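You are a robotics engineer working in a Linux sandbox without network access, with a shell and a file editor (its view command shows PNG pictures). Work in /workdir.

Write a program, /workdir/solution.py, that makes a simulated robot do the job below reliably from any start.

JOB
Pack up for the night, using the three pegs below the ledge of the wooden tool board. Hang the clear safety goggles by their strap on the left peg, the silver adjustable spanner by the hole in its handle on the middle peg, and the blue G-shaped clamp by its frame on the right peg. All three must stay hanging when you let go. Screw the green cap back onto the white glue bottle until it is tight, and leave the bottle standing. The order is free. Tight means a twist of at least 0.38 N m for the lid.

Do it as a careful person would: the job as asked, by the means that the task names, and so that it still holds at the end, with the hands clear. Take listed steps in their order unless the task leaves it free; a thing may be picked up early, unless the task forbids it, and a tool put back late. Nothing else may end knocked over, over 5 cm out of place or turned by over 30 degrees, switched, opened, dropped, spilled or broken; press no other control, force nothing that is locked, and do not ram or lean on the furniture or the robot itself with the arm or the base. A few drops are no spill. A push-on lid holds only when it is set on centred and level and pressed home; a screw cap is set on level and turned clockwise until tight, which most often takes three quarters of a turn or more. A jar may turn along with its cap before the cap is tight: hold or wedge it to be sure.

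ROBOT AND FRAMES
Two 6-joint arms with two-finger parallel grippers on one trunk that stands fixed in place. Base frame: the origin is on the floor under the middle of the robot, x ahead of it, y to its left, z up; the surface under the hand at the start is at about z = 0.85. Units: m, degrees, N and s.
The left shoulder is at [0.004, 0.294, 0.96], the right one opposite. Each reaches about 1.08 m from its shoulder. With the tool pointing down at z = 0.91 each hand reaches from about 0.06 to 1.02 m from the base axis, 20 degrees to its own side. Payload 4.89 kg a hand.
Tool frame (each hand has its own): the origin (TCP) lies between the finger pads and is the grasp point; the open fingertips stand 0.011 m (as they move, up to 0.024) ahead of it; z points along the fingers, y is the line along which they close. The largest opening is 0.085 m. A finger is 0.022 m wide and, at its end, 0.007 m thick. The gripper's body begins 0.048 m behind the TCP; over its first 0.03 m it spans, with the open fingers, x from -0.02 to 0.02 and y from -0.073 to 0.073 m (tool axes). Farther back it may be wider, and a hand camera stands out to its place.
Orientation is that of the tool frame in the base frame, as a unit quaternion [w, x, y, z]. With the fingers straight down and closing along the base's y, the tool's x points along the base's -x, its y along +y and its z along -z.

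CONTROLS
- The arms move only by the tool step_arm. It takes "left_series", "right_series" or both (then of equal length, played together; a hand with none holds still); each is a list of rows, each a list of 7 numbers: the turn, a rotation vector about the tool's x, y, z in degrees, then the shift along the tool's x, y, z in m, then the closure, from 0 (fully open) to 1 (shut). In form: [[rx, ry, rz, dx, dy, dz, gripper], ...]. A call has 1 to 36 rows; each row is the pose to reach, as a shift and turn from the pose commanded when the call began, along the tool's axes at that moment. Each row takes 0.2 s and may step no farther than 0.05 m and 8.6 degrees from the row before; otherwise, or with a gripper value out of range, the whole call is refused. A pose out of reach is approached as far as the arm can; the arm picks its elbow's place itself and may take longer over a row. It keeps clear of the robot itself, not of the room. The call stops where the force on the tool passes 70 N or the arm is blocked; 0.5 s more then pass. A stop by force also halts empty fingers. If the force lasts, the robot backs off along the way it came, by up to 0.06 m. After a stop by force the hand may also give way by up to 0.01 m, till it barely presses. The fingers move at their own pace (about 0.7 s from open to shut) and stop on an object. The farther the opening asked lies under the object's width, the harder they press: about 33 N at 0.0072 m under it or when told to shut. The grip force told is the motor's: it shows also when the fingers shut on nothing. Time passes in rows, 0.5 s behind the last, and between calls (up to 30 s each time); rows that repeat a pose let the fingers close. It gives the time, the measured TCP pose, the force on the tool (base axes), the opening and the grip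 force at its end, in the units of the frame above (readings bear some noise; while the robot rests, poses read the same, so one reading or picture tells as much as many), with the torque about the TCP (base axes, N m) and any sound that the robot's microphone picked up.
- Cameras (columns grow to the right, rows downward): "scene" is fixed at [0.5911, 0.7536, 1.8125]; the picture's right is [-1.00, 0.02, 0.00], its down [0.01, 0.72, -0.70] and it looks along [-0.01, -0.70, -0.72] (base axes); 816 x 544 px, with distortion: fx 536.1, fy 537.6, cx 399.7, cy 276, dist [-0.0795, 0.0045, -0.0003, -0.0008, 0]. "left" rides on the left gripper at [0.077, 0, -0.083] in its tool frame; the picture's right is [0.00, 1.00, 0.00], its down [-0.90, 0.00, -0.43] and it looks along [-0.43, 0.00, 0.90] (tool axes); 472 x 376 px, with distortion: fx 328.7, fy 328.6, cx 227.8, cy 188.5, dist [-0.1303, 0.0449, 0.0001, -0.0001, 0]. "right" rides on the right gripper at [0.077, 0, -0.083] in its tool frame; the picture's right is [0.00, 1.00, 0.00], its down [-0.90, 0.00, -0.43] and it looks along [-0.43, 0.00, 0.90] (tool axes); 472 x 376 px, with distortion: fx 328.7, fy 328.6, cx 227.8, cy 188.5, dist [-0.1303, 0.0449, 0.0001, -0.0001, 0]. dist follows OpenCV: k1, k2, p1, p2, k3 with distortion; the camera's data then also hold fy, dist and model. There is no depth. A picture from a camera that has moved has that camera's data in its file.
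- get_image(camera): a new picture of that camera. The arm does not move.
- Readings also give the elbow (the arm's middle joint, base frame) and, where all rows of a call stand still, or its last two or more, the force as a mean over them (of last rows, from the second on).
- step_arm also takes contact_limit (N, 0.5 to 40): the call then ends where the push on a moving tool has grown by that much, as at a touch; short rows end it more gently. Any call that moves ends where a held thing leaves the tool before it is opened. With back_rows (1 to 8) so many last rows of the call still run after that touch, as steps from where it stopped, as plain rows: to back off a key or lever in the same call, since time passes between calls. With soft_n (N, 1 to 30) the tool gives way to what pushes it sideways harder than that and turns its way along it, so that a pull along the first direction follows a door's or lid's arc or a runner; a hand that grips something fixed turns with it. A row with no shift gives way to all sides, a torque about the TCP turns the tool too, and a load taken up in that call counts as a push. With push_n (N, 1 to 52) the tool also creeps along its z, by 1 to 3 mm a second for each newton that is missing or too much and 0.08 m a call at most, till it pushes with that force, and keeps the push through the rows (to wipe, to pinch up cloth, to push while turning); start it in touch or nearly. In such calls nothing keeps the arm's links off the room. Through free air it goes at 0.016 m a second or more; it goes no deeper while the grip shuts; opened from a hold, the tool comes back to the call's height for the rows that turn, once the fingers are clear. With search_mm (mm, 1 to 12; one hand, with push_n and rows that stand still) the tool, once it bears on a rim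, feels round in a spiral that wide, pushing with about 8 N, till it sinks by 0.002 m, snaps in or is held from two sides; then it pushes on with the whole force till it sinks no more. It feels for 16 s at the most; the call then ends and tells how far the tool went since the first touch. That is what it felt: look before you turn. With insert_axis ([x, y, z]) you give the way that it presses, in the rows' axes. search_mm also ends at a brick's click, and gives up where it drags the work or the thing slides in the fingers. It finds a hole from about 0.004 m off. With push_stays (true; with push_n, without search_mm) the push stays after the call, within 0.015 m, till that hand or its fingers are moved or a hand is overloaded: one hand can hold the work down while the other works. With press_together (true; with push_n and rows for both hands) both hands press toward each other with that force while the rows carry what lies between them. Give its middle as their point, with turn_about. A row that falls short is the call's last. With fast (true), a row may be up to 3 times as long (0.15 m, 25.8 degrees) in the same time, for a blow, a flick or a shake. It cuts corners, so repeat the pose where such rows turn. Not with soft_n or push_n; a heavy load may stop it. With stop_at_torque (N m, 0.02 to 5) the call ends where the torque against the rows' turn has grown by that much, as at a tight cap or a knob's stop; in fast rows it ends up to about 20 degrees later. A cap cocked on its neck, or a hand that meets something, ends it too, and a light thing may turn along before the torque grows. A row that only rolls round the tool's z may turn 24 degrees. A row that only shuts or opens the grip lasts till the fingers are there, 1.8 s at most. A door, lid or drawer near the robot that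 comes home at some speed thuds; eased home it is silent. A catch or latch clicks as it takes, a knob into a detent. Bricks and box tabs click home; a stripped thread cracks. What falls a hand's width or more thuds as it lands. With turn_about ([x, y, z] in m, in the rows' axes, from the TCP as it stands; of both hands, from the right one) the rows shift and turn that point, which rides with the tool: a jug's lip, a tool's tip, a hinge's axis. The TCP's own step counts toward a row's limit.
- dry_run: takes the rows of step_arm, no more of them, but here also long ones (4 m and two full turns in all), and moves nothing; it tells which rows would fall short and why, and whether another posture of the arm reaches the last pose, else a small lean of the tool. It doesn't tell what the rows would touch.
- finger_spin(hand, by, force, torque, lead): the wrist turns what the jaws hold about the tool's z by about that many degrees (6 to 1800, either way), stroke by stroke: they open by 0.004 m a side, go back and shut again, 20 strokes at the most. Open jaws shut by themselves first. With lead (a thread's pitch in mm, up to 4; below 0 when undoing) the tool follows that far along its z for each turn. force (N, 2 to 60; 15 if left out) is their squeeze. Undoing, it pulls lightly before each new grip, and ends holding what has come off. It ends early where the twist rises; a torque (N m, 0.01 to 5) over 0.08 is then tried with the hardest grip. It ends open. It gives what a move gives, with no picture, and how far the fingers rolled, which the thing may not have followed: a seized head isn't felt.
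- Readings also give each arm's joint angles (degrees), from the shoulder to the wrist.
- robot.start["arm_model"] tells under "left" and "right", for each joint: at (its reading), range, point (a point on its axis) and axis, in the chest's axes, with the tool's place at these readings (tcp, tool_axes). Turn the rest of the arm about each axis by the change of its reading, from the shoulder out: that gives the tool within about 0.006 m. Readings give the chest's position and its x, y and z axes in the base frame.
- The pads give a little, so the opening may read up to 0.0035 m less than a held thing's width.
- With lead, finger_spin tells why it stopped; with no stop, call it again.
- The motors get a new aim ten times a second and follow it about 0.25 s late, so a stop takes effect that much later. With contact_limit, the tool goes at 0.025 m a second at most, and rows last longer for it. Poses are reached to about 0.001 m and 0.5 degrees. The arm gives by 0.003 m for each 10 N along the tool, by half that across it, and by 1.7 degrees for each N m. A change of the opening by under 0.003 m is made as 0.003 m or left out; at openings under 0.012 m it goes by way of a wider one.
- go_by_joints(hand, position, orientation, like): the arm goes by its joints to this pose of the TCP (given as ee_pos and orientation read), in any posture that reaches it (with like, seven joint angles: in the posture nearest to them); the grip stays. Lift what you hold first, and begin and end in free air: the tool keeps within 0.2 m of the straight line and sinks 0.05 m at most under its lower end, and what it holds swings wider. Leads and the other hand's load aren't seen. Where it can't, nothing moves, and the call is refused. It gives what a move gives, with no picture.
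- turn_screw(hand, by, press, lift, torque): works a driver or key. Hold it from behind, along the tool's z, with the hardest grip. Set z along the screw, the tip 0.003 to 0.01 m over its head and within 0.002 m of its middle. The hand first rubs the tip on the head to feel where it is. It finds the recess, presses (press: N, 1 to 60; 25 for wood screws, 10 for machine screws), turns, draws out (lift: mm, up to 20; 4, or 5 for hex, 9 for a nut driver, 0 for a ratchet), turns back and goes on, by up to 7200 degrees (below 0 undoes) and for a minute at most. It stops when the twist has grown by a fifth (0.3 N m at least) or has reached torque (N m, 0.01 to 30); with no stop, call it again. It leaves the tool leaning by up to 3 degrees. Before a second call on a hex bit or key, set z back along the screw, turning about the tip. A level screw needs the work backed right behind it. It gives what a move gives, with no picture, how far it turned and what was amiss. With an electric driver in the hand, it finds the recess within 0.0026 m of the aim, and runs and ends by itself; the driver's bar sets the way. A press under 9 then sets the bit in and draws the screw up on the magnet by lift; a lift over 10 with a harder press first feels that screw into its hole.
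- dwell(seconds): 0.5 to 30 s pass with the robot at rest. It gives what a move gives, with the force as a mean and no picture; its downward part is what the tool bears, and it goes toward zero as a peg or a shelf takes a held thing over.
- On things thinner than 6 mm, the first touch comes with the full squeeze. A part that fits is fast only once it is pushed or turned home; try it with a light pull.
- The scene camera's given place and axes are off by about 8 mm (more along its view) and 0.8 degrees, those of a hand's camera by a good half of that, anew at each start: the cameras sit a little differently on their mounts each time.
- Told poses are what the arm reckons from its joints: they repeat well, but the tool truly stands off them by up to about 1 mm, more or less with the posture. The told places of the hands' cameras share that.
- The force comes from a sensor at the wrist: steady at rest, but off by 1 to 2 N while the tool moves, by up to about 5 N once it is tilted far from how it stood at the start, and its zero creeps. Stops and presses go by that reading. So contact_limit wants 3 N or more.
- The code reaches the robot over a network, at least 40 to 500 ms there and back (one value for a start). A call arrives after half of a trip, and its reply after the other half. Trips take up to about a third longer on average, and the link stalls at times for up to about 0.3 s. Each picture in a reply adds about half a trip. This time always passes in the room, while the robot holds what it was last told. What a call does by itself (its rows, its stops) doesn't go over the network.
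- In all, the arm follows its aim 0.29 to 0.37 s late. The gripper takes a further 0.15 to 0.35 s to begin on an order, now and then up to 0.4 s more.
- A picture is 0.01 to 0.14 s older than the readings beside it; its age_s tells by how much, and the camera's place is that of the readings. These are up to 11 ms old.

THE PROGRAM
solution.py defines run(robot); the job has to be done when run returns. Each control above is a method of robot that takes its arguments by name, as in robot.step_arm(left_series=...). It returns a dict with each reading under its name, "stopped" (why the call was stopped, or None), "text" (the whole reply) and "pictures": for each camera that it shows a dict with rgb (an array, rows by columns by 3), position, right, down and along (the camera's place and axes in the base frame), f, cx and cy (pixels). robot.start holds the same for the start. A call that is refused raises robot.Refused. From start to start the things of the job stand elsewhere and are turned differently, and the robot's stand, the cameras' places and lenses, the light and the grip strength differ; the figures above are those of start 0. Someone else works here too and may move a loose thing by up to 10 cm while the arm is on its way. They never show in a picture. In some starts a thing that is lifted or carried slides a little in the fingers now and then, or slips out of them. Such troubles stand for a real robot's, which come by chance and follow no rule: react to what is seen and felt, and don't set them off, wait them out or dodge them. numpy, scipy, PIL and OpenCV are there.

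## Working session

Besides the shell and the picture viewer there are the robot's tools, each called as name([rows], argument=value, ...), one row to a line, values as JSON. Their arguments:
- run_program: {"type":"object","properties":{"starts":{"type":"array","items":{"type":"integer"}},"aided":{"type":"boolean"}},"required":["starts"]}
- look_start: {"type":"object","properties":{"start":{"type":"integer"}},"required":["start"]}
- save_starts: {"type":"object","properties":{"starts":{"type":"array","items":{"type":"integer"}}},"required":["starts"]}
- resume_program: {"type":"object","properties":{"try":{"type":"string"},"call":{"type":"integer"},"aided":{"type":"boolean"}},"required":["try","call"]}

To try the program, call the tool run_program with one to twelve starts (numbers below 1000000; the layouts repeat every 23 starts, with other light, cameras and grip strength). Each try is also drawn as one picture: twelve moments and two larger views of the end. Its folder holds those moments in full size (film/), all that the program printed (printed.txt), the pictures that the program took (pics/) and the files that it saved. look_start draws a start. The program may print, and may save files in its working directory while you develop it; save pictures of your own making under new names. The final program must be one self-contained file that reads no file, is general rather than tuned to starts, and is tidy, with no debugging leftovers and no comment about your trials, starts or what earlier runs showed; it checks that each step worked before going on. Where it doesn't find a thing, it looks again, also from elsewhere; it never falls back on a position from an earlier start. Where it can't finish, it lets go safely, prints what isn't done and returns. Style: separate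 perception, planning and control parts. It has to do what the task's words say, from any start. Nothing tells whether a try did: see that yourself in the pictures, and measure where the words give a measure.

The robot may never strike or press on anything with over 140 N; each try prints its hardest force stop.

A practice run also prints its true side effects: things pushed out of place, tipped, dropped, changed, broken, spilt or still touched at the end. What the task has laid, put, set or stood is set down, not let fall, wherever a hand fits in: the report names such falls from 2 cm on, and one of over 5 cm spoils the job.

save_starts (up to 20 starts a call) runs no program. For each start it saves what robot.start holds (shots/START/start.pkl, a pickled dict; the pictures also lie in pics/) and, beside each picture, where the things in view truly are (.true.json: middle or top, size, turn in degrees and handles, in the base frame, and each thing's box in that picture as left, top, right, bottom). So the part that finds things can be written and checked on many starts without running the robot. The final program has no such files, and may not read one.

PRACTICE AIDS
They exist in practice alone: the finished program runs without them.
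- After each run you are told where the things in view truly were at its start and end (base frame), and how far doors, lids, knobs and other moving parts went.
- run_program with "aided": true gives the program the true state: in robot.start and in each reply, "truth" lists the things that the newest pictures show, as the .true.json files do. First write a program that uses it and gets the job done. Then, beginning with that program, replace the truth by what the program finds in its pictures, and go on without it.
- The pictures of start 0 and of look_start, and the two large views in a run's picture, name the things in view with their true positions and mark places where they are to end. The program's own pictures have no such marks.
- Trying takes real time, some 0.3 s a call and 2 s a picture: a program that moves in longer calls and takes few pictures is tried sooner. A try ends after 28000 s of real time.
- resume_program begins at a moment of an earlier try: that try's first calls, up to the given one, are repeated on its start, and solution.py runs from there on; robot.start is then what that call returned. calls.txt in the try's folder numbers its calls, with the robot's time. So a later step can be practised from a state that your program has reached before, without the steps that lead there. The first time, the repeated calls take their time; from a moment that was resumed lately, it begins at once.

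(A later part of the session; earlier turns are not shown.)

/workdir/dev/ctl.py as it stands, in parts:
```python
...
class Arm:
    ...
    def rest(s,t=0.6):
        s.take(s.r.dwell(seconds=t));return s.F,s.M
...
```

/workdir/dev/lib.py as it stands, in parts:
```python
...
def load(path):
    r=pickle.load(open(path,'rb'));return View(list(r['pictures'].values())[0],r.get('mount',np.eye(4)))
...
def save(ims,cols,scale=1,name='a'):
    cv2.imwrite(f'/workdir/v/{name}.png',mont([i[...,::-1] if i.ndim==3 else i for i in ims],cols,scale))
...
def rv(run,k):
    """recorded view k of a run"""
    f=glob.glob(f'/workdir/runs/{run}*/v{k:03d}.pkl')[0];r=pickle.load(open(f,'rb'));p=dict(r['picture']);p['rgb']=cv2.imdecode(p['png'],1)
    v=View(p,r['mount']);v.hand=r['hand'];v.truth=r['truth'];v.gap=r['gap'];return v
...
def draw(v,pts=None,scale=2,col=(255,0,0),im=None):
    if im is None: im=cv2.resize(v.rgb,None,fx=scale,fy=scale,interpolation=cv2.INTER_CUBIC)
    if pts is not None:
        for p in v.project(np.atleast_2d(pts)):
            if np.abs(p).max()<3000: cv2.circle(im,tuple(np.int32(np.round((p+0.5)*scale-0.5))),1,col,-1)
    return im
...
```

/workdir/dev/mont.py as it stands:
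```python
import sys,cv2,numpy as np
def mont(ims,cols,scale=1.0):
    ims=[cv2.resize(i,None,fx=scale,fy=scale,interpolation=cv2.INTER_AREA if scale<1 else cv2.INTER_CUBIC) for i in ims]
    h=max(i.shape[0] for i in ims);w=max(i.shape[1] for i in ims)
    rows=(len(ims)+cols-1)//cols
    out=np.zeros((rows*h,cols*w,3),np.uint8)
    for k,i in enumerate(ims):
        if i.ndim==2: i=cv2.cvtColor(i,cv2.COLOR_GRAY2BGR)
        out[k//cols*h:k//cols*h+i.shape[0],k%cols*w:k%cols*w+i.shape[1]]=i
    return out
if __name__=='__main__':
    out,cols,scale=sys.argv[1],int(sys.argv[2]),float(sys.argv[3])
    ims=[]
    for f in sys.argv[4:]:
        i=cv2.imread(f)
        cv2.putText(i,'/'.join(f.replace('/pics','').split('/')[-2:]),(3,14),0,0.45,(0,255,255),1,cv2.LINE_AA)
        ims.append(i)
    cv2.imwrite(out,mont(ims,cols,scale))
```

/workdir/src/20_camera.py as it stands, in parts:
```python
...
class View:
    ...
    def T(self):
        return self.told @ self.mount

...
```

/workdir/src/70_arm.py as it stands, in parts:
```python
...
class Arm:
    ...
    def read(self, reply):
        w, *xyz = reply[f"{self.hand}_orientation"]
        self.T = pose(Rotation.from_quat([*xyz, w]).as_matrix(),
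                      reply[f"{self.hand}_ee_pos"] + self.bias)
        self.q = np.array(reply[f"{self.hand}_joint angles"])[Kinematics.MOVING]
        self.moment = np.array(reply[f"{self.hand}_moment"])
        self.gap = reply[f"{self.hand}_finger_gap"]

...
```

run_program(starts=[1,3,4,7,8,9,11,14,16,21], aided=true)

```text
start 1: the program ran to its end; ended at 471 s after 195 calls; force stops 0; side effects: none; picture: runs/015_start1/film.png
truly, at the start (base frame, m): g clamp middle [0.417, -0.41, 0.863], turned 171.0 degrees; right peg top [1.01, -0.2, 1.229], turned -90.0 degrees; adjustable spanner middle [0.43, -0.02, 0.858], turned -90.0 degrees; middle peg top [1.01, 0.05, 1.229], turned -90.0 degrees; safety goggles middle [0.351, 0.278, 0.887], turned 47.0 degrees; left peg top [1.01, 0.3, 1.229], turned -90.0 degrees; glue bottle middle [0.476, -0.211, 0.934], turned -93.0 degrees; lid middle [0.33, -0.15, 0.858], turned -90.0 degrees
truly, at the end (base frame, m): g clamp middle [1.008, -0.206, 1.154], turned -100.0 degrees; right peg top [1.01, -0.2, 1.229], turned -90.0 degrees; adjustable spanner middle [0.998, 0.052, 1.132], turned 130.0 degrees; middle peg top [1.01, 0.05, 1.229], turned -90.0 degrees; safety goggles middle [1.0, 0.3, 1.151], turned -103.0 degrees; left peg top [1.01, 0.3, 1.229], turned -90.0 degrees; glue bottle middle [0.476, -0.211, 0.934], turned -93.0 degrees; lid middle [0.476, -0.211, 1.014], turned 93.0 degrees; right dowel middle [0.62, 0.36, 0.898], slid to 0.0 (shut 0.0, open 0.014); left dowel middle [0.62, 0.5, 0.898], slid to 0.0 (shut 0.0, open 0.014); oak rail middle [0.57, -0.4, 0.865], turned -97.0 degrees; dowelled rail middle [0.62, 0.43, 0.87], turned -90.0 degrees; glue brush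 middle [0.67, -0.38, 0.857], turned -90.0 degrees; drill feed lever middle [0.724, 0.722, 1.376], turned to -0.0 degrees (shut 0.0, open 100.0); wood shaving middle [0.54, -0.6, 0.852], turned -128.0 degrees
truly, parts that move: right dowel slides from 0 (shut) to 14 (open) mm: 0 at the start, 0 to 0 on the way, 0 at the end; left dowel slides from 0 (shut) to 14 (open) mm: 0 at the start, 0 to 0 on the way, 0 at the end; drill feed lever turns from 0 (shut) to 100 (open) degrees: -0 at the start, -0 to -0 on the way, -0 at the end
Done.

start 3: the program ran to its end; ended at 514 s after 252 calls; force stops 0; side effects: none; picture: runs/015_start3/film.png
truly, at the start (base frame, m): g clamp middle [0.385, -0.311, 0.863], turned 135.0 degrees; right peg top [1.06, -0.2, 1.229], turned -90.0 degrees; adjustable spanner middle [0.436, 0.027, 0.858], turned -3.0 degrees; middle peg top [1.06, 0.05, 1.229], turned -90.0 degrees; safety goggles middle [0.392, 0.319, 0.887], turned 81.0 degrees; left peg top [1.06, 0.3, 1.229], turned -90.0 degrees; glue bottle middle [0.416, -0.063, 0.934], turned 151.0 degrees; lid middle [0.38, -0.15, 0.858], turned -90.0 degrees
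truly, at the end (base frame, m): g clamp middle [1.055, -0.207, 1.154], turned -99.0 degrees; right peg top [1.06, -0.2, 1.229], turned -90.0 degrees; adjustable spanner middle [1.051, 0.05, 1.132], turned -149.0 degrees; middle peg top [1.06, 0.05, 1.229], turned -90.0 degrees; safety goggles middle [1.055, 0.299, 1.15], turned -95.0 degrees; left peg top [1.06, 0.3, 1.229], turned -90.0 degrees; glue bottle middle [0.467, -0.084, 0.934], turned 151.0 degrees; lid middle [0.467, -0.084, 1.014], turned -148.0 degrees; oak rail middle [0.62, -0.4, 0.865], turned -97.0 degrees; dowelled rail middle [0.67, 0.43, 0.87], turned -90.0 degrees; glue brush middle [0.72, -0.38, 0.857], turned -90.0 degrees
truly, parts that move: right dowel slides from 0 (shut) to 14 (open) mm: 0 at the start, 0 to 0 on the way, 0 at the end; left dowel slides from 0 (shut) to 14 (open) mm: 0 at the start, 0 to 0 on the way, 0 at the end; left bench drawer slides from 0 (shut) to 360 (open) mm: 0 at the start, 0 to 0 on the way, 0 at the end; middle bench drawer slides from 0 (shut) to 360 (open) mm: 0 at the start, 0 to 0 on the way, 0 at the end; drill feed lever turns from 0 (shut) to 100 (open) degrees: -0 at the start, -0 to -0 on the way, -0 at the end; drill guard turns from 0 (shut) to 100 (open) degrees: 0 at the start, 0 to 0 on the way, 0 at the end; right bench drawer slides from 0 (shut) to 360 (open) mm: 0 at the start, 0 to 0 on the way, 0 at the end
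Done.

start 4: the program ran to its end; ended at 531 s after 227 calls; force stops 0; side effects: none; picture: runs/015_start4/film.png
truly, at the start (base frame, m): g clamp middle [0.388, -0.41, 0.863], turned 119.0 degrees; adjustable spanner middle [0.431, -0.034, 0.858], turned -80.0 degrees; safety goggles middle [0.357, 0.239, 0.887], turned -100.0 degrees; glue bottle middle [0.339, -0.055, 0.934], turned -93.0 degrees
truly, at the end (base frame, m): g clamp middle [1.008, -0.257, 1.154], turned -93.0 degrees; adjustable spanner middle [0.999, 0.0, 1.132], turned -162.0 degrees; safety goggles middle [1.002, 0.25, 1.151], turned -100.0 degrees; left peg top [1.01, 0.25, 1.229], turned -90.0 degrees; glue bottle middle [0.31, -0.057, 0.934], turned -92.0 degrees; left dowel middle [0.62, 0.45, 0.898], slid to 0.0 (shut 0.0, open 0.014); right dowel middle [0.62, 0.31, 0.898], slid to 0.0 (shut 0.0, open 0.014); oak rail middle [0.57, -0.45, 0.865], turned -97.0 degrees; drill feed lever middle [0.724, 0.672, 1.376], turned to -0.0 degrees (shut 0.0, open 100.0); dowelled rail middle [0.62, 0.38, 0.87], turned -90.0 degrees; drill guard middle [0.652, 0.752, 1.189], turned to 0.0 degrees (shut 0.0, open 100.0); drill quill middle [0.7, 0.75, 1.284], slid to -0.0 (shut 0.0, open 0.06); drill chuck middle [0.7, 0.75, 1.192], turned to 0.0 degrees (shut 0.0, open 360.0); glue brush middle [0.67, -0.43, 0.857], turned -90.0 degrees; walnut offcut middle [0.38, 0.57, 0.862], turned -90.0 degrees; ash offcut middle [0.315, 0.54, 0.862], turned -60.0 degrees
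truly, parts that move: right dowel slides from 0 (shut) to 14 (open) mm: 0 at the start, 0 to 0 on the way, 0 at the end; left dowel slides from 0 (shut) to 14 (open) mm: 0 at the start, 0 to 0 on the way, 0 at the end; drill feed lever turns from 0 (shut) to 100 (open) degrees: -0 at the start, -0 to -0 on the way, -0 at the end; drill guard turns from 0 (shut) to 100 (open) degrees: 0 at the start, 0 to 0 on the way, 0 at the end; drill chuck turns from 0 (shut) to 360 (open) degrees: 0 at the start, 0 to 0 on the way, 0 at the end; drill quill slides from 0 (shut) to 60 (open) mm: -0 at the start, -0 to -0 on the way, -0 at the end; middle bench drawer slides from 0 (shut) to 360 (open) mm: 0 at the start, 0 to 0 on the way, 0 at the end
Done.

start 7: the program ran to its end; ended at 416 s after 212 calls; force stops 0; side effects: none; picture: runs/015_start7/film.png
truly, at the start (base frame, m): g clamp middle [0.316, -0.347, 0.863], turned 122.0 degrees; adjustable spanner middle [0.341, -0.01, 0.858], turned 34.0 degrees; safety goggles middle [0.291, 0.269, 0.887], turned 165.0 degrees; glue bottle middle [0.376, -0.17, 0.934], turned -52.0 degrees; lid middle [0.28, -0.2, 0.858], turned -90.0 degrees
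truly, at the end (base frame, m): g clamp middle [0.957, -0.256, 1.154], turned -96.0 degrees; adjustable spanner middle [0.944, 0.0, 1.132], turned -170.0 degrees; safety goggles middle [0.948, 0.249, 1.151], turned -89.0 degrees; left peg top [0.96, 0.25, 1.229], turned -90.0 degrees; glue bottle middle [0.399, -0.172, 0.934], turned -51.0 degrees; lid middle [0.399, -0.172, 1.014], turned -139.0 degrees; right dowel middle [0.57, 0.31, 0.898], slid to 0.0 (shut 0.0, open 0.014); drill feed lever middle [0.674, 0.672, 1.376], turned to -0.0 degrees (shut 0.0, open 100.0); oak rail middle [0.52, -0.45, 0.865], turned -97.0 degrees; dowelled rail middle [0.57, 0.38, 0.87], turned -90.0 degrees; drill guard middle [0.602, 0.752, 1.189], turned to 0.0 degrees (shut 0.0, open 100.0); drill quill middle [0.65, 0.75, 1.284], slid to -0.0 (shut 0.0, open 0.06); drill chuck middle [0.65, 0.75, 1.192], turned to 0.0 degrees (shut 0.0, open 360.0); glue brush middle [0.62, -0.43, 0.857], turned -90.0 degrees; glue pot middle [0.7, -0.39, 0.873], turned -90.0 degrees; walnut board middle [0.55, -0.19, 0.861], turned -82.0 degrees
truly, parts that move: right dowel slides from 0 (shut) to 14 (open) mm: 0 at the start, 0 to 0 on the way, 0 at the end; left dowel slides from 0 (shut) to 14 (open) mm: 0 at the start, 0 to 0 on the way, 0 at the end; drill feed lever turns from 0 (shut) to 100 (open) degrees: -0 at the start, -0 to -0 on the way, -0 at the end; drill guard turns from 0 (shut) to 100 (open) degrees: 0 at the start, 0 to 0 on the way, 0 at the end; drill chuck turns from 0 (shut) to 360 (open) degrees: 0 at the start, 0 to 0 on the way, 0 at the end; drill quill slides from 0 (shut) to 60 (open) mm: -0 at the start, -0 to -0 on the way, -0 at the end
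Done.

start 8: the program ran to its end; ended at 452 s after 234 calls; force stops 0; side effects: none; picture: runs/015_start8/film.png
truly, at the start (base frame, m): g clamp middle [0.408, -0.422, 0.863], turned 91.0 degrees; right peg top [1.01, -0.3, 1.229], turned -90.0 degrees; adjustable spanner middle [0.447, -0.134, 0.858], turned -112.0 degrees; middle peg top [1.01, -0.05, 1.229], turned -90.0 degrees; safety goggles middle [0.364, 0.188, 0.887], turned 5.0 degrees; left peg top [1.01, 0.2, 1.229], turned -90.0 degrees; glue bottle middle [0.325, -0.168, 0.934], turned -176.0 degrees; lid middle [0.33, -0.25, 0.858], turned -90.0 degrees
truly, at the end (base frame, m): g clamp middle [1.007, -0.306, 1.154], turned -94.0 degrees; right peg top [1.01, -0.3, 1.229], turned -90.0 degrees; adjustable spanner middle [0.999, -0.048, 1.132], turned 127.0 degrees; middle peg top [1.01, -0.05, 1.229], turned -90.0 degrees; safety goggles middle [1.0, 0.199, 1.151], turned -101.0 degrees; left peg top [1.01, 0.2, 1.229], turned -90.0 degrees; glue bottle middle [0.348, -0.13, 0.934], turned -178.0 degrees; drill guard middle [0.652, 0.702, 1.189], turned to 0.0 degrees (shut 0.0, open 100.0); drill feed lever middle [0.724, 0.622, 1.376], turned to -0.0 degrees (shut 0.0, open 100.0); lid middle [0.348, -0.13, 1.014], turned 166.0 degrees; drill quill middle [0.7, 0.7, 1.284], slid to -0.0 (shut 0.0, open 0.06); drill chuck middle [0.7, 0.7, 1.192], turned to 0.0 degrees (shut 0.0, open 360.0); oak rail middle [0.57, -0.5, 0.865], turned -97.0 degrees; walnut offcut middle [0.38, 0.52, 0.862], turned -90.0 degrees; walnut block middle [0.48, 0.58, 0.867], turned -96.0 degrees; walnut board middle [0.6, -0.24, 0.861], turned -82.0 degrees
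truly, parts that move: right dowel slides from 0 (shut) to 14 (open) mm: 0 at the start, 0 to 0 on the way, 0 at the end; left dowel slides from 0 (shut) to 14 (open) mm: 0 at the start, 0 to 0 on the way, 0 at the end; drill feed lever turns from 0 (shut) to 100 (open) degrees: -0 at the start, -0 to -0 on the way, -0 at the end; drill guard turns from 0 (shut) to 100 (open) degrees: 0 at the start, 0 to 0 on the way, 0 at the end; drill chuck turns from 0 (shut) to 360 (open) degrees: 0 at the start, 0 to 0 on the way, 0 at the end; drill quill slides from 0 (shut) to 60 (open) mm: -0 at the start, -0 to -0 on the way, -0 at the end; middle bench drawer slides from 0 (shut) to 360 (open) mm: 0 at the start, 0 to 0 on the way, 0 at the end
c53 t115 v21 SETBACK the goggles has slipped in the fingers
Done.

start 9: the program ran to its end; ended at 442 s after 218 calls; force stops 0; side effects: none; picture: runs/015_start9/film.png
truly, at the start (base frame, m): g clamp middle [0.345, -0.437, 0.863], turned -86.0 degrees; right peg top [1.01, -0.3, 1.229], turned -90.0 degrees; adjustable spanner middle [0.396, -0.067, 0.858], turned -143.0 degrees; middle peg top [1.01, -0.05, 1.229], turned -90.0 degrees; safety goggles middle [0.38, 0.195, 0.887], turned -26.0 degrees; left peg top [1.01, 0.2, 1.229], turned -90.0 degrees; glue bottle middle [0.48, -0.26, 0.934], turned -90.0 degrees
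truly, at the end (base frame, m): g clamp middle [1.009, -0.306, 1.154], turned -94.0 degrees; right peg top [1.01, -0.3, 1.229], turned -90.0 degrees; adjustable spanner middle [0.998, -0.049, 1.132], turned 146.0 degrees; middle peg top [1.01, -0.05, 1.229], turned -90.0 degrees; safety goggles middle [1.001, 0.201, 1.151], turned -97.0 degrees; left peg top [1.01, 0.2, 1.229], turned -90.0 degrees; glue bottle middle [0.481, -0.26, 0.934], turned -90.0 degrees; lid middle [0.481, -0.26, 1.014], turned -33.0 degrees; drill guard middle [0.652, 0.702, 1.189], turned to 0.0 degrees (shut 0.0, open 100.0); drill feed lever middle [0.724, 0.622, 1.376], turned to -0.0 degrees (shut 0.0, open 100.0); drill quill middle [0.7, 0.7, 1.284], slid to -0.0 (shut 0.0, open 0.06); drill chuck middle [0.7, 0.7, 1.192], turned to 0.0 degrees (shut 0.0, open 360.0); right dowel middle [0.62, 0.26, 0.898], slid to 0.0 (shut 0.0, open 0.014); oak rail middle [0.57, -0.5, 0.865], turned -97.0 degrees; dowelled rail middle [0.62, 0.33, 0.87], turned -90.0 degrees; walnut offcut middle [0.38, 0.52, 0.862], turned -90.0 degrees
truly, parts that move: right dowel slides from 0 (shut) to 14 (open) mm: 0 at the start, 0 to 0 on the way, 0 at the end; left dowel slides from 0 (shut) to 14 (open) mm: 0 at the start, 0 to 0 on the way, 0 at the end; drill guard turns from 0 (shut) to 100 (open) degrees: 0 at the start, 0 to 0 on the way, 0 at the end; drill feed lever turns from 0 (shut) to 100 (open) degrees: -0 at the start, -0 to -0 on the way, -0 at the end; drill chuck turns from 0 (shut) to 360 (open) degrees: 0 at the start, 0 to 0 on the way, 0 at the end; drill quill slides from 0 (shut) to 60 (open) mm: -0 at the start, -0 to -0 on the way, -0 at the end
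Done.

start 11: the program ran to its end; ended at 441 s after 218 calls; force stops 0; side effects: none; picture: runs/015_start11/film.png
truly, at the start (base frame, m): g clamp middle [0.4, -0.35, 0.863], turned -90.0 degrees; right peg top [1.01, -0.25, 1.229], turned -90.0 degrees; adjustable spanner middle [0.439, -0.007, 0.858], turned -92.0 degrees; middle peg top [1.01, 0.0, 1.229], turned -90.0 degrees; safety goggles middle [0.314, 0.314, 0.887], turned 90.0 degrees; left peg top [1.01, 0.25, 1.229], turned -90.0 degrees; glue bottle middle [0.407, -0.2, 0.934], turned -80.0 degrees; lid middle [0.33, -0.2, 0.858], turned -90.0 degrees
truly, at the end (base frame, m): g clamp middle [1.015, -0.255, 1.153], turned -83.0 degrees; right peg top [1.01, -0.25, 1.229], turned -90.0 degrees; adjustable spanner middle [1.002, 0.002, 1.132], turned 111.0 degrees; middle peg top [1.01, 0.0, 1.229], turned -90.0 degrees; safety goggles middle [1.003, 0.249, 1.15], turned -93.0 degrees; left peg top [1.01, 0.25, 1.229], turned -90.0 degrees; glue bottle middle [0.451, -0.201, 0.934], turned -80.0 degrees; lid middle [0.451, -0.201, 1.014], turned -134.0 degrees; left dowel middle [0.62, 0.45, 0.898], slid to 0.0 (shut 0.0, open 0.014); drill stop button middle [0.635, 0.734, 1.325], slid to -0.0 (shut 0.0, open 0.004); oak rail middle [0.57, -0.45, 0.865], turned -97.0 degrees; drill feed lever middle [0.724, 0.672, 1.376], turned to -0.0 degrees (shut 0.0, open 100.0); dowelled rail middle [0.62, 0.38, 0.87], turned -90.0 degrees; drill guard middle [0.652, 0.752, 1.189], turned to 0.0 degrees (shut 0.0, open 100.0); drill start button middle [0.635, 0.766, 1.325], slid to -0.0 (shut 0.0, open 0.004); drill quill middle [0.7, 0.75, 1.284], slid to -0.0 (shut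 0.0, open 0.06)
truly, parts that move: right dowel slides from 0 (shut) to 14 (open) mm: 0 at the start, 0 to 0 on the way, 0 at the end; left dowel slides from 0 (shut) to 14 (open) mm: 0 at the start, 0 to 0 on the way, 0 at the end; drill stop button slides from 0 (shut) to 4 (open) mm: -0 at the start, -0 to -0 on the way, -0 at the end; drill feed lever turns from 0 (shut) to 100 (open) degrees: -0 at the start, -0 to -0 on the way, -0 at the end; drill guard turns from 0 (shut) to 100 (open) degrees: 0 at the start, 0 to 0 on the way, 0 at the end; drill start button slides from 0 (shut) to 4 (open) mm: -0 at the start, -0 to -0 on the way, -0 at the end; drill quill slides from 0 (shut) to 60 (open) mm: -0 at the start, -0 to -0 on the way, -0 at the end; left bench drawer slides from 0 (shut) to 360 (open) mm: 0 at the start, 0 to 0 on the way, 0 at the end
Done.

start 14: the program ran to its end; ended at 565 s after 248 calls; force stops 0; side effects: none; picture: runs/015_start14/film.png
truly, at the start (base frame, m): g clamp middle [0.398, -0.405, 0.863], turned -20.0 degrees; right peg top [1.01, -0.2, 1.229], turned -90.0 degrees; adjustable spanner middle [0.43, -0.02, 0.858], turned -90.0 degrees; middle peg top [1.01, 0.05, 1.229], turned -90.0 degrees; safety goggles middle [0.349, 0.249, 0.887], turned 40.0 degrees; left peg top [1.01, 0.3, 1.229], turned -90.0 degrees; glue bottle middle [0.356, -0.033, 0.934], turned 3.0 degrees; lid middle [0.33, -0.15, 0.858], turned -90.0 degrees
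truly, at the end (base frame, m): g clamp middle [1.006, -0.206, 1.154], turned -101.0 degrees; right peg top [1.01, -0.2, 1.229], turned -90.0 degrees; adjustable spanner middle [1.001, 0.051, 1.132], turned 167.0 degrees; middle peg top [1.01, 0.05, 1.229], turned -90.0 degrees; safety goggles middle [1.002, 0.3, 1.151], turned -96.0 degrees; left peg top [1.01, 0.3, 1.229], turned -90.0 degrees; glue bottle middle [0.354, -0.032, 0.934], turned 1.0 degrees; oak rail middle [0.57, -0.4, 0.865], turned -97.0 degrees; dowelled rail middle [0.62, 0.43, 0.87], turned -90.0 degrees; glue brush middle [0.67, -0.38, 0.857], turned -90.0 degrees; drill feed lever middle [0.724, 0.722, 1.376], turned to -0.0 degrees (shut 0.0, open 100.0); wood shaving middle [0.54, -0.6, 0.852], turned -128.0 degrees; drill guard middle [0.652, 0.802, 1.189], turned to 0.0 degrees (shut 0.0, open 100.0); lid middle [0.354, -0.032, 1.014], turned -165.0 degrees
truly, parts that move: right dowel slides from 0 (shut) to 14 (open) mm: 0 at the start, 0 to 0 on the way, 0 at the end; left dowel slides from 0 (shut) to 14 (open) mm: 0 at the start, 0 to 0 on the way, 0 at the end; drill feed lever turns from 0 (shut) to 100 (open) degrees: -0 at the start, -0 to -0 on the way, -0 at the end; drill guard turns from 0 (shut) to 100 (open) degrees: 0 at the start, 0 to 0 on the way, 0 at the end; middle bench drawer slides from 0 (shut) to 360 (open) mm: 0 at the start, 0 to 0 on the way, 0 at the end; drill chuck turns from 0 (shut) to 360 (open) degrees: 0 at the start, 0 to 0 on the way, 0 at the end; drill quill slides from 0 (shut) to 60 (open) mm: -0 at the start, -0 to -0 on the way, -0 at the end
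Done.

start 16: the program ran to its end; ended at 439 s after 198 calls; force stops 0; side effects: none; picture: runs/015_start16/film.png
truly, at the start (base frame, m): g clamp middle [0.389, -0.427, 0.863], turned 69.0 degrees; right peg top [1.06, -0.3, 1.229], turned -90.0 degrees; adjustable spanner middle [0.402, -0.123, 0.858], turned 27.0 degrees; middle peg top [1.06, -0.05, 1.229], turned -90.0 degrees; safety goggles middle [0.373, 0.11, 0.887], turned -100.0 degrees; left peg top [1.06, 0.2, 1.229], turned -90.0 degrees; glue bottle middle [0.53, -0.26, 0.934], turned -90.0 degrees; lid middle [0.38, -0.25, 0.858], turned -90.0 degrees
truly, at the end (base frame, m): g clamp middle [1.061, -0.306, 1.154], turned -88.0 degrees; right peg top [1.06, -0.3, 1.229], turned -90.0 degrees; adjustable spanner middle [1.05, -0.048, 1.132], turned 141.0 degrees; middle peg top [1.06, -0.05, 1.229], turned -90.0 degrees; safety goggles middle [1.046, 0.2, 1.151], turned -93.0 degrees; left peg top [1.06, 0.2, 1.229], turned -90.0 degrees; glue bottle middle [0.531, -0.261, 0.934], turned -89.0 degrees; lid middle [0.531, -0.261, 1.014], turned -37.0 degrees; left dowel middle [0.67, 0.4, 0.898], slid to 0.0 (shut 0.0, open 0.014); right dowel middle [0.67, 0.26, 0.898], slid to 0.0 (shut 0.0, open 0.014); oak rail middle [0.62, -0.5, 0.865], turned -97.0 degrees; dowelled rail middle [0.67, 0.33, 0.87], turned -90.0 degrees; walnut board middle [0.65, -0.24, 0.861], turned -82.0 degrees
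truly, parts that move: right dowel slides from 0 (shut) to 14 (open) mm: 0 at the start, 0 to 0 on the way, 0 at the end; left dowel slides from 0 (shut) to 14 (open) mm: 0 at the start, 0 to 0 on the way, 0 at the end; middle bench drawer slides from 0 (shut) to 360 (open) mm: 0 at the start, 0 to 0 on the way, 0 at the end
Done.

start 21: the program ran to its end; ended at 441 s after 219 calls; force stops 0; side effects: none; picture: runs/015_start21/film.png
truly, at the start (base frame, m): g clamp middle [0.337, -0.354, 0.863], turned 155.0 degrees; right peg top [1.01, -0.25, 1.229], turned -90.0 degrees; adjustable spanner middle [0.447, -0.008, 0.858], turned -66.0 degrees; middle peg top [1.01, 0.0, 1.229], turned -90.0 degrees; safety goggles middle [0.411, 0.253, 0.887], turned -14.0 degrees; left peg top [1.01, 0.25, 1.229], turned -90.0 degrees; glue bottle middle [0.396, -0.192, 0.934], turned -179.0 degrees
truly, at the end (base frame, m): g clamp middle [1.01, -0.256, 1.154], turned -94.0 degrees; right peg top [1.01, -0.25, 1.229], turned -90.0 degrees; adjustable spanner middle [1.0, 0.002, 1.132], turned 123.0 degrees; middle peg top [1.01, 0.0, 1.229], turned -90.0 degrees; safety goggles middle [0.987, 0.25, 1.152], turned -91.0 degrees; left peg top [1.01, 0.25, 1.229], turned -90.0 degrees; glue bottle middle [0.439, -0.194, 0.934], turned 176.0 degrees; lid middle [0.439, -0.194, 1.014], turned -113.0 degrees; left dowel middle [0.62, 0.45, 0.898], slid to 0.0 (shut 0.0, open 0.014); right dowel middle [0.62, 0.31, 0.898], slid to 0.0 (shut 0.0, open 0.014); oak rail middle [0.57, -0.45, 0.865], turned -97.0 degrees; drill feed lever middle [0.724, 0.672, 1.376], turned to -0.0 degrees (shut 0.0, open 100.0); dowelled rail middle [0.62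, 0.38, 0.87], turned -90.0 degrees; glue brush middle [0.67, -0.43, 0.857], turned -90.0 degrees; walnut board middle [0.6, -0.19, 0.861], turned -82.0 degrees
truly, parts that move: right dowel slides from 0 (shut) to 14 (open) mm: 0 at the start, 0 to 0 on the way, 0 at the end; left dowel slides from 0 (shut) to 14 (open) mm: 0 at the start, 0 to 0 on the way, 0 at the end; drill feed lever turns from 0 (shut) to 100 (open) degrees: -0 at the start, -0 to -0 on the way, -0 at the end; middle bench drawer slides from 0 (shut) to 360 (open) mm: 0 at the start, 0 to 0 on the way, 0 at the end; right bench drawer slides from 0 (shut) to 360 (open) mm: 0 at the start, 0 to 0 on the way, 0 at the end
Done.
```

```bash
cd /workdir; for d in runs/015*; do echo $d $(date -r $d/v001.pkl +%T) $(date -r $d/log.txt +%T); done
```

```text
runs/015_start1 04:15:34 04:29:56
runs/015_start11 04:13:33 04:29:05
runs/015_start14 04:17:22 04:33:19
runs/015_start16 04:15:08 04:28:52
runs/015_start21 04:15:32 04:30:14
runs/015_start3 04:13:31 04:30:48
runs/015_start4 04:17:12 04:32:23
runs/015_start7 04:13:32 04:28:24
runs/015_start8 04:13:32 04:29:14
runs/015_start9 04:15:22 04:29:16
```

```bash
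cd /workdir; cat > dev/summ.py <<'EOF'
import sys,glob,re,numpy as np
def nums(s): return [float(x) for x in re.findall(r'-?\d+\.?\d*(?:e-?\d+)?',s)]
for d in sorted(glob.glob(f'/workdir/runs/{sys.argv[1]}*')):
    out=[];st={};tw=[];tu=0
    for l in open(d+'/log.txt'):
        w=l.split();k=w[3];rest=' '.join(w[4:]);n=nums(rest)
        if k=='still':
            if n[0]<0.7: out.append(f'[{w[2]} still {w[4][:2]} {n[0]:.2f}]')
        elif k=='inhand':
            if n[0]<0.85 or max(map(abs,n[1:4]))>0.003 or max(map(abs,n[4:7]))>3: out.append(f'[{w[2]} inh {w[4][:2]} {n[0]:.2f} {n[1]*1e3:.0f},{n[2]*1e3:.0f},{n[3]*1e3:.0f} r{n[5]:.0f},{n[6]:.0f}]')
        elif k=='took': out.append(f'{w[4][:2]}{n[0]*1e3:.1f}')
        elif k=='went': out.append(f'went{n[0]*1e3:.0f}')
        elif k=='lowered': out.append(f'low({n[0]*1e3:.0f},{n[1]*1e3:.0f},{n[2]*1e3:.0f})')
        elif k=='hanging': out.append(f'H{n[0]:.2f}/{n[3]*1e3:.0f} |')
        elif k=='seat': out.append(f'seat{n[2]*1e3:.0f}')
        elif k=='searched': out.append(f'srch({n[0]*1e3:.0f},{n[1]*1e3:.0f},{n[2]*1e3:.0f})')
        elif k=='turned': tu=n[0]
        elif k=='twist': tw.append(n[0])
        elif k=='aside': out.append(f'aside{np.hypot(n[0],n[1])*1e3:.0f}')
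        elif k in('SETBACK','sound'): out.append(f'<<{w[0]} {w[2]} {rest[:50]}>>')
    print(d.split('_')[-1],' '.join(out),f'turn{tu:.0f}',f'tw{len(tw)}:{max(tw+[0]):.2f}')
EOF
python dev/summ.py 015; sed -n '/took goggles/,+12p' runs/015_start8/log.txt | cut -c1-170 | head -30
```

```text
start1 go5.3 [v22 inh go 1.00 1,-2,4 r-3,0] low(1,-0,-33) H1.00/-39 | [v27 still sp 0.56] sp21.2 went30 low(-2,-0,-28) H0.79/-33 | cl21.6 low(-2,-1,-37) H0.97/-37 | ca29.2 bo59.1 seat-0 srch(-2,1,-10) turn253 tw3:0.57
start11 go4.5 [v22 inh go 1.00 2,-1,3 r-3,-0] low(-0,-0,-33) H1.00/-36 | sp21.6 [v29 inh sp 1.00 5,-1,-0 r-7,-0] went30 low(-2,-1,-29) H0.87/-36 | cl21.6 [v39 inh cl 0.92 -2,-0,-3 r4,-1] low(-3,-0,-38) H0.95/-41 | bo59.7 aside45 ca29.1 bo59.7 seat-13 turn253 tw3:0.58
start14 go4.9 [v22 inh go 1.00 3,-1,3 r-3,-0] low(1,0,-34) H1.00/-34 | bo59.2 aside30 [v33 still sp 0.07] sp21.2 went30 low(-3,-1,-31) H0.87/-36 | cl22.0 low(-1,-1,-37) H0.95/-37 | bo58.9 aside30 ca29.3 bo58.9 seat-9 turn253 tw3:0.55
start16 go4.3 [v22 inh go 1.00 5,-2,4 r-3,-0] low(-2,0,-33) H1.00/-31 | sp21.5 went30 low(-3,0,-30) H0.90/-36 | cl21.5 [v39 inh cl 0.94 -1,0,-2 r4,-0] low(-2,-1,-37) H0.97/-40 | ca29.6 bo58.3 seat-11 turn253 tw3:0.55
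start21 go5.2 [v22 inh go 1.00 3,-4,5 r-2,-0] low(-3,0,-34) H1.00/-25 | sp21.2 [v29 inh sp 1.00 1,-0,0 r-5,-0] went30 low(-1,-0,-28) H0.89/-32 | cl21.6 low(-2,-0,-38) H0.97/-39 | bo58.4 aside45 ca29.1 bo57.6 seat-12 turn251 tw4:0.63
start3 go4.7 [v22 inh go 1.00 2,-2,4 r-3,0] low(-0,-0,-33) H1.00/-34 | bo58.3 aside44 sp21.1 went-7 went3 went31 low(-2,1,-27) H0.87/-33 | cl21.7 low(-2,-0,-37) H0.97/-36 | bo59.5 aside45 ca29.1 bo59.5 seat-0 srch(-2,1,-10) turn253 tw3:0.57
start4 go5.3 [v22 inh go 1.00 -0,-2,4 r-3,0] low(-0,0,-33) H1.00/-36 | bo59.6 aside30 sp21.2 went30 low(-2,-0,-30) H0.52/-33 | cl21.6 [v43 inh cl 0.93 -0,-0,-0 r4,-1] low(-1,-1,-38) H0.97/-39 | ca29.2 bo59.6 seat-8 turn314 tw4:0.60
start7 go5.3 low(-0,-1,-34) H1.00/-28 | sp21.1 went26 low(1,1,-25) H0.92/-29 | cl21.6 low(-2,-0,-38) H0.99/-39 | bo59.6 aside20 ca29.7 bo59.6 seat-9 turn253 tw3:0.55
start8 go4.3 <<c53 v21 the goggles has slipped in the fingers>> go4.3 [v25 inh go 1.00 3,-1,3 r-3,-0] low(-0,-0,-33) H1.00/-34 | sp21.1 went30 low(-3,1,-30) H0.89/-35 | cl21.6 low(-2,-0,-38) H0.96/-39 | bo59.3 aside45 ca29.5 bo59.3 seat-0 srch(-1,0,-10) turn253 tw4:0.57
start9 go4.4 [v22 inh go 1.00 2,-2,4 r-3,-0] low(-0,-0,-33) H1.00/-36 | [v29 still sp 0.05] sp21.2 [v36 inh sp 1.00 1,-1,0 r-4,0] went30 low(-1,-1,-26) H0.81/-30 | cl21.6 [v45 inh cl 0.93 -1,-0,-0 r3,-1] low(-2,-0,-38) H0.97/-40 | ca29.6 bo59.6 seat-9 turn252 tw3:0.53
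c52 t114 v21 took goggles 0.0043
c53 t115 v21 SETBACK the goggles has slipped in the fingers
c56 t120 v21 plan goggles left 0.1411 True
c58 t122 v22 still goggles 1.0000 0.0023 @[0.3609 0.2604 0.8586] 92.4
c60 t124 v23 still goggles 1.0000 0.0006 @[0.3616 0.2599 0.8586] 91.9
c62 t126 v24 still goggles 1.0000 0.0028 @[0.3584 0.2583 0.8586] 92.8
c64 t131 v24 touch goggles True [-0.0002  0.0001  0.0004]
c66 t133 v24    truth safety goggles [363. 184. 887.   1.   0.]
c66 t133 v24 took goggles 0.0043
c67 t135 v24    truth safety goggles [362. 184. 917.   1.   1.]
c68 t138 v24    truth safety goggles [ 360.  182. 1201.    1.    4.]
c68 t138 v24 hang goggles left [-0. -7.  0.] [  2.4295  50.7633  57.4906 200.2586  92.2411 127.1512]
c69 t144 v24    truth safety goggles [ 689.  315. 1207.  154.   53.]
```

```bash
cd /workdir; sed -n '/took spanner/,/hanging spanner/p' runs/015_start3/log.txt | cut -c1-150 | sed -n 4,60p; for s in 1 4 7 8 9 11 14 16 21; do echo $s $(grep -E " (thread|miss|went) " runs/015_start$s/log.txt | cut -d' ' -f4- | tr -d '\n'); done; grep "hanging spanner" runs/015_start4/log.txt
```

```text
c109 t244 v33 hang spanner left [0. 0. 8.] [  18.0914   73.432    16.8247  175.014   107.4504 -170.4281]
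c110 t251 v33    truth adjustable spanner [ 849.   29. 1155. -118.   78.]
c111 t252 v33    truth adjustable spanner [ 862.   59. 1151. -121.   85.]
c113 t253 v34 inhand spanner 1.0000 [ 0.0007 -0.001   0.    ] [ 0.     -1.8384  0.    ] 0.0211 @[0.8722 0.0696 1.2421] 67.3
c114 t255 v34    truth adjustable spanner [ 982.   66. 1140. -130.   83.]
c115 t255 v35 inhand spanner 1.0000 [ 0.  0. -0.] [-0.      0.1271 -0.    ] 0.0211 @[0.9952 0.0769 1.2305] 56.9
c116 t256 v35    truth adjustable spanner [ 981.   10. 1141. -129.   84.]
c117 t256 v36 inhand spanner 1.0000 [ 0.  0. -0.] [-0.     -0.8838  0.    ] 0.0211 @[0.9922 0.0208 1.2319] 63.7
c117 t256 v36 thread [-0.0029  0.0003 -0.0008]
c118 t259 v36    truth adjustable spanner [ 997.   39. 1138. -134.   83.]
c119 t259 v37 miss [-0.      0.0009]
c120 t260 v37 miss [ 0.0009 -0.0004]
c122 t263 v37    truth adjustable spanner [1002.   38. 1137. -130.   83.]
c122 t263 v37 went True -0.0066 [-0.0007 -0.0004  0.0067]
c123 t265 v37    truth adjustable spanner [ 983.   38. 1139. -131.   83.]
c124 t266 v37    truth adjustable spanner [ 982.   66. 1140. -131.   83.]
c125 t266 v38 inhand spanner 1.0000 [ 0.0001  0.0001 -0.    ] [-0.      0.5415 -0.    ] 0.0211 @[0.9945 0.0772 1.2308] 55.5
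c126 t268 v38    truth adjustable spanner [ 982.   10. 1141. -130.   84.]
c127 t268 v39 inhand spanner 1.0000 [ 0.0001  0.0001 -0.    ] [-0.     -1.0987 -0.    ] 0.0211 @[0.993  0.0203 1.2316] 62.7
c127 t268 v39 thread [-0.0033  0.0003 -0.0007]
c128 t270 v39    truth adjustable spanner [ 997.   38. 1138. -132.   83.]
c129 t270 v40 miss [-0.0001  0.0007]
c130 t272 v40 miss [0.0004 0.0003]
c131 t275 v40    truth adjustable spanner [1011.   38. 1136. -134.   83.]
c131 t275 v40 went True 0.0030 [-0.0001 -0.0003 -0.0031]
c132 t277 v40    truth adjustable spanner [ 982.   38. 1139. -134.   83.]
c133 t278 v40    truth adjustable spanner [ 982.   66. 1140. -131.   83.]
c134 t278 v41 inhand spanner 1.0000 [-0.  0. -0.] [ 0.      0.7642 -0.    ] 0.0211 @[0.9956 0.078  1.2307] 55.8
c135 t280 v41    truth adjustable spanner [ 981.   10. 1140. -130.   84.]
c136 t280 v42 inhand spanner 1.0000 [ 0.  0. -0.] [-0.     -0.9019  0.    ] 0.0211 @[0.9927 0.0209 1.2308] 62.5
c136 t280 v42 thread [-0.0034  0.0003 -0.0006]
c137 t283 v42    truth adjustable spanner [ 997.   38. 1139. -133.   83.]
c138 t283 v43 miss [ 0.0004 -0.0002]
c138 t283 v43 miss [ 0.0004 -0.0002]
c139 t287 v43    truth adjustable spanner [1014.   37. 1137. -133.   83.]
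c140 t290 v43    truth adjustable spanner [1039.   38. 1135. -134.   83.]
c140 t290 v43 went False 0.0312 [ 0.0007  0.0005 -0.0314]
c141 t292 v43 lowered spanner [-0.002   0.0011 -0.0269]
c142 t293 v43    truth adjustable spanner [1050.   50. 1132. -152.   89.]
c143 t295 v43    truth adjustable spanner [1051.   50. 1132. -141.   89.]
c144 t297 v43    truth adjustable spanner [1051.   50. 1132. -149.   89.]
c148 t302 v44 hanging spanner 0.8715 [-0.0001  0.0002 -0.0327] @[1.0566 0.0486 1.2256] 5.8
1 thread [-0.0019 0. -0.0007]miss [-0.0001 0.0003]miss [-0.0001 0.0003]went False 0.0298 [-0. -0.0003 -0.0299]
4 thread [-0.0002 -0.0002 -0.0009]miss [ 0.0005 -0.0006]miss [-0.0001 0.0002]went False 0.0301 [-0.0006 -0.0006 -0.03 ]
7 thread [-0.0007 0.0006 0.0005]miss [0.0001 0.0002]miss [0.0001 0.0002]went True 0.0257 [ 0.0009 0.0001 -0.0258]
8 thread [ 0.0001 0.0005 -0.0016]miss [0.0002 0.0006]miss [-0.0005 0.0001]went False 0.0300 [ 0.0006 0.0004 -0.0298]
9 thread [-0.0039 -0.0013 0.0003]miss [-0.0007 -0.0001]miss [-0.0005 -0.0003]went False 0.0301 [-0.0001 -0.0005 -0.0299]
11 thread [-0.0017 -0.0008 -0.0015]miss [ 0. -0.0007]miss [-0. 0.0006]went False 0.0302 [-0.0002 0. -0.0304]
14 thread [ 0.0013 -0.0016 -0.0021]miss [-0.0004 -0.0002]miss [-0.0004 -0.0002]went False 0.0296 [ 0.0005 -0.0005 -0.0298]
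16 thread [-0.0002 0.0005 -0.0011]miss [-0.0002 -0.0004]miss [-0.0002 -0.0004]went False 0.0298 [-0.0002 -0.0005 -0.0294]
21 thread [-0.002 -0.0004 0.0005]miss [-0.0005 0. ]miss [-0.0005 0. ]went False 0.0300 [ 0.0002 -0.0008 -0.0295]
c131 t310 v39 hanging spanner 0.5211 [-0.0007 -0.0051 -0.0329] @[ 1.0059 -0.0063  1.2237] -68.7
```

```bash
cd /workdir; python - <<'EOF'
exec(open('/workdir/dev/lib.py').read())
ims=[]
for k in range(71,79):
    v=rv('014_start9',k);im=draw(v,None,1);print(k,v.hand,v.tool[:3,3],v.T[:3,3]);ims.append(im)
save(ims,4,0.8)
st=pickle.load(open('shots/0/start.pkl','rb'))
seen={}
for s in (0,1,3,12,14):
  for c in ('scene','left','right'):
    for o in json.load(open(f'/workdir/shots/{s}/pics/000_{c}.true.json'))['things']:
        if s==0 or o['name'] not in seen: seen[o['name']]=(s,o)
print(list(seen))
EOF
```

```text
71 left [0.6001 0.3879 1.2169] [0.5291 0.3689 1.2983]
72 left [0.7497 0.3888 1.2174] [0.6785 0.3703 1.2988]
73 left [0.5992 0.138  1.2177] [0.5278 0.1194 1.2989]
74 left [0.7502 0.139  1.2158] [0.679  0.1205 1.2972]
75 right [ 0.5982 -0.1364  1.2167] [ 0.5209 -0.1181  1.3007]
76 right [ 0.7496 -0.1391  1.2171] [ 0.6723 -0.1209  1.3011]
77 right [ 0.6006 -0.3884  1.2163] [ 0.5234 -0.371   1.3005]
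78 right [ 0.7496 -0.3878  1.2168] [ 0.6726 -0.37    1.3011]
['g clamp', 'right peg', 'adjustable spanner', 'middle peg', 'safety goggles', 'left peg', 'glue bottle', 'lid']
```

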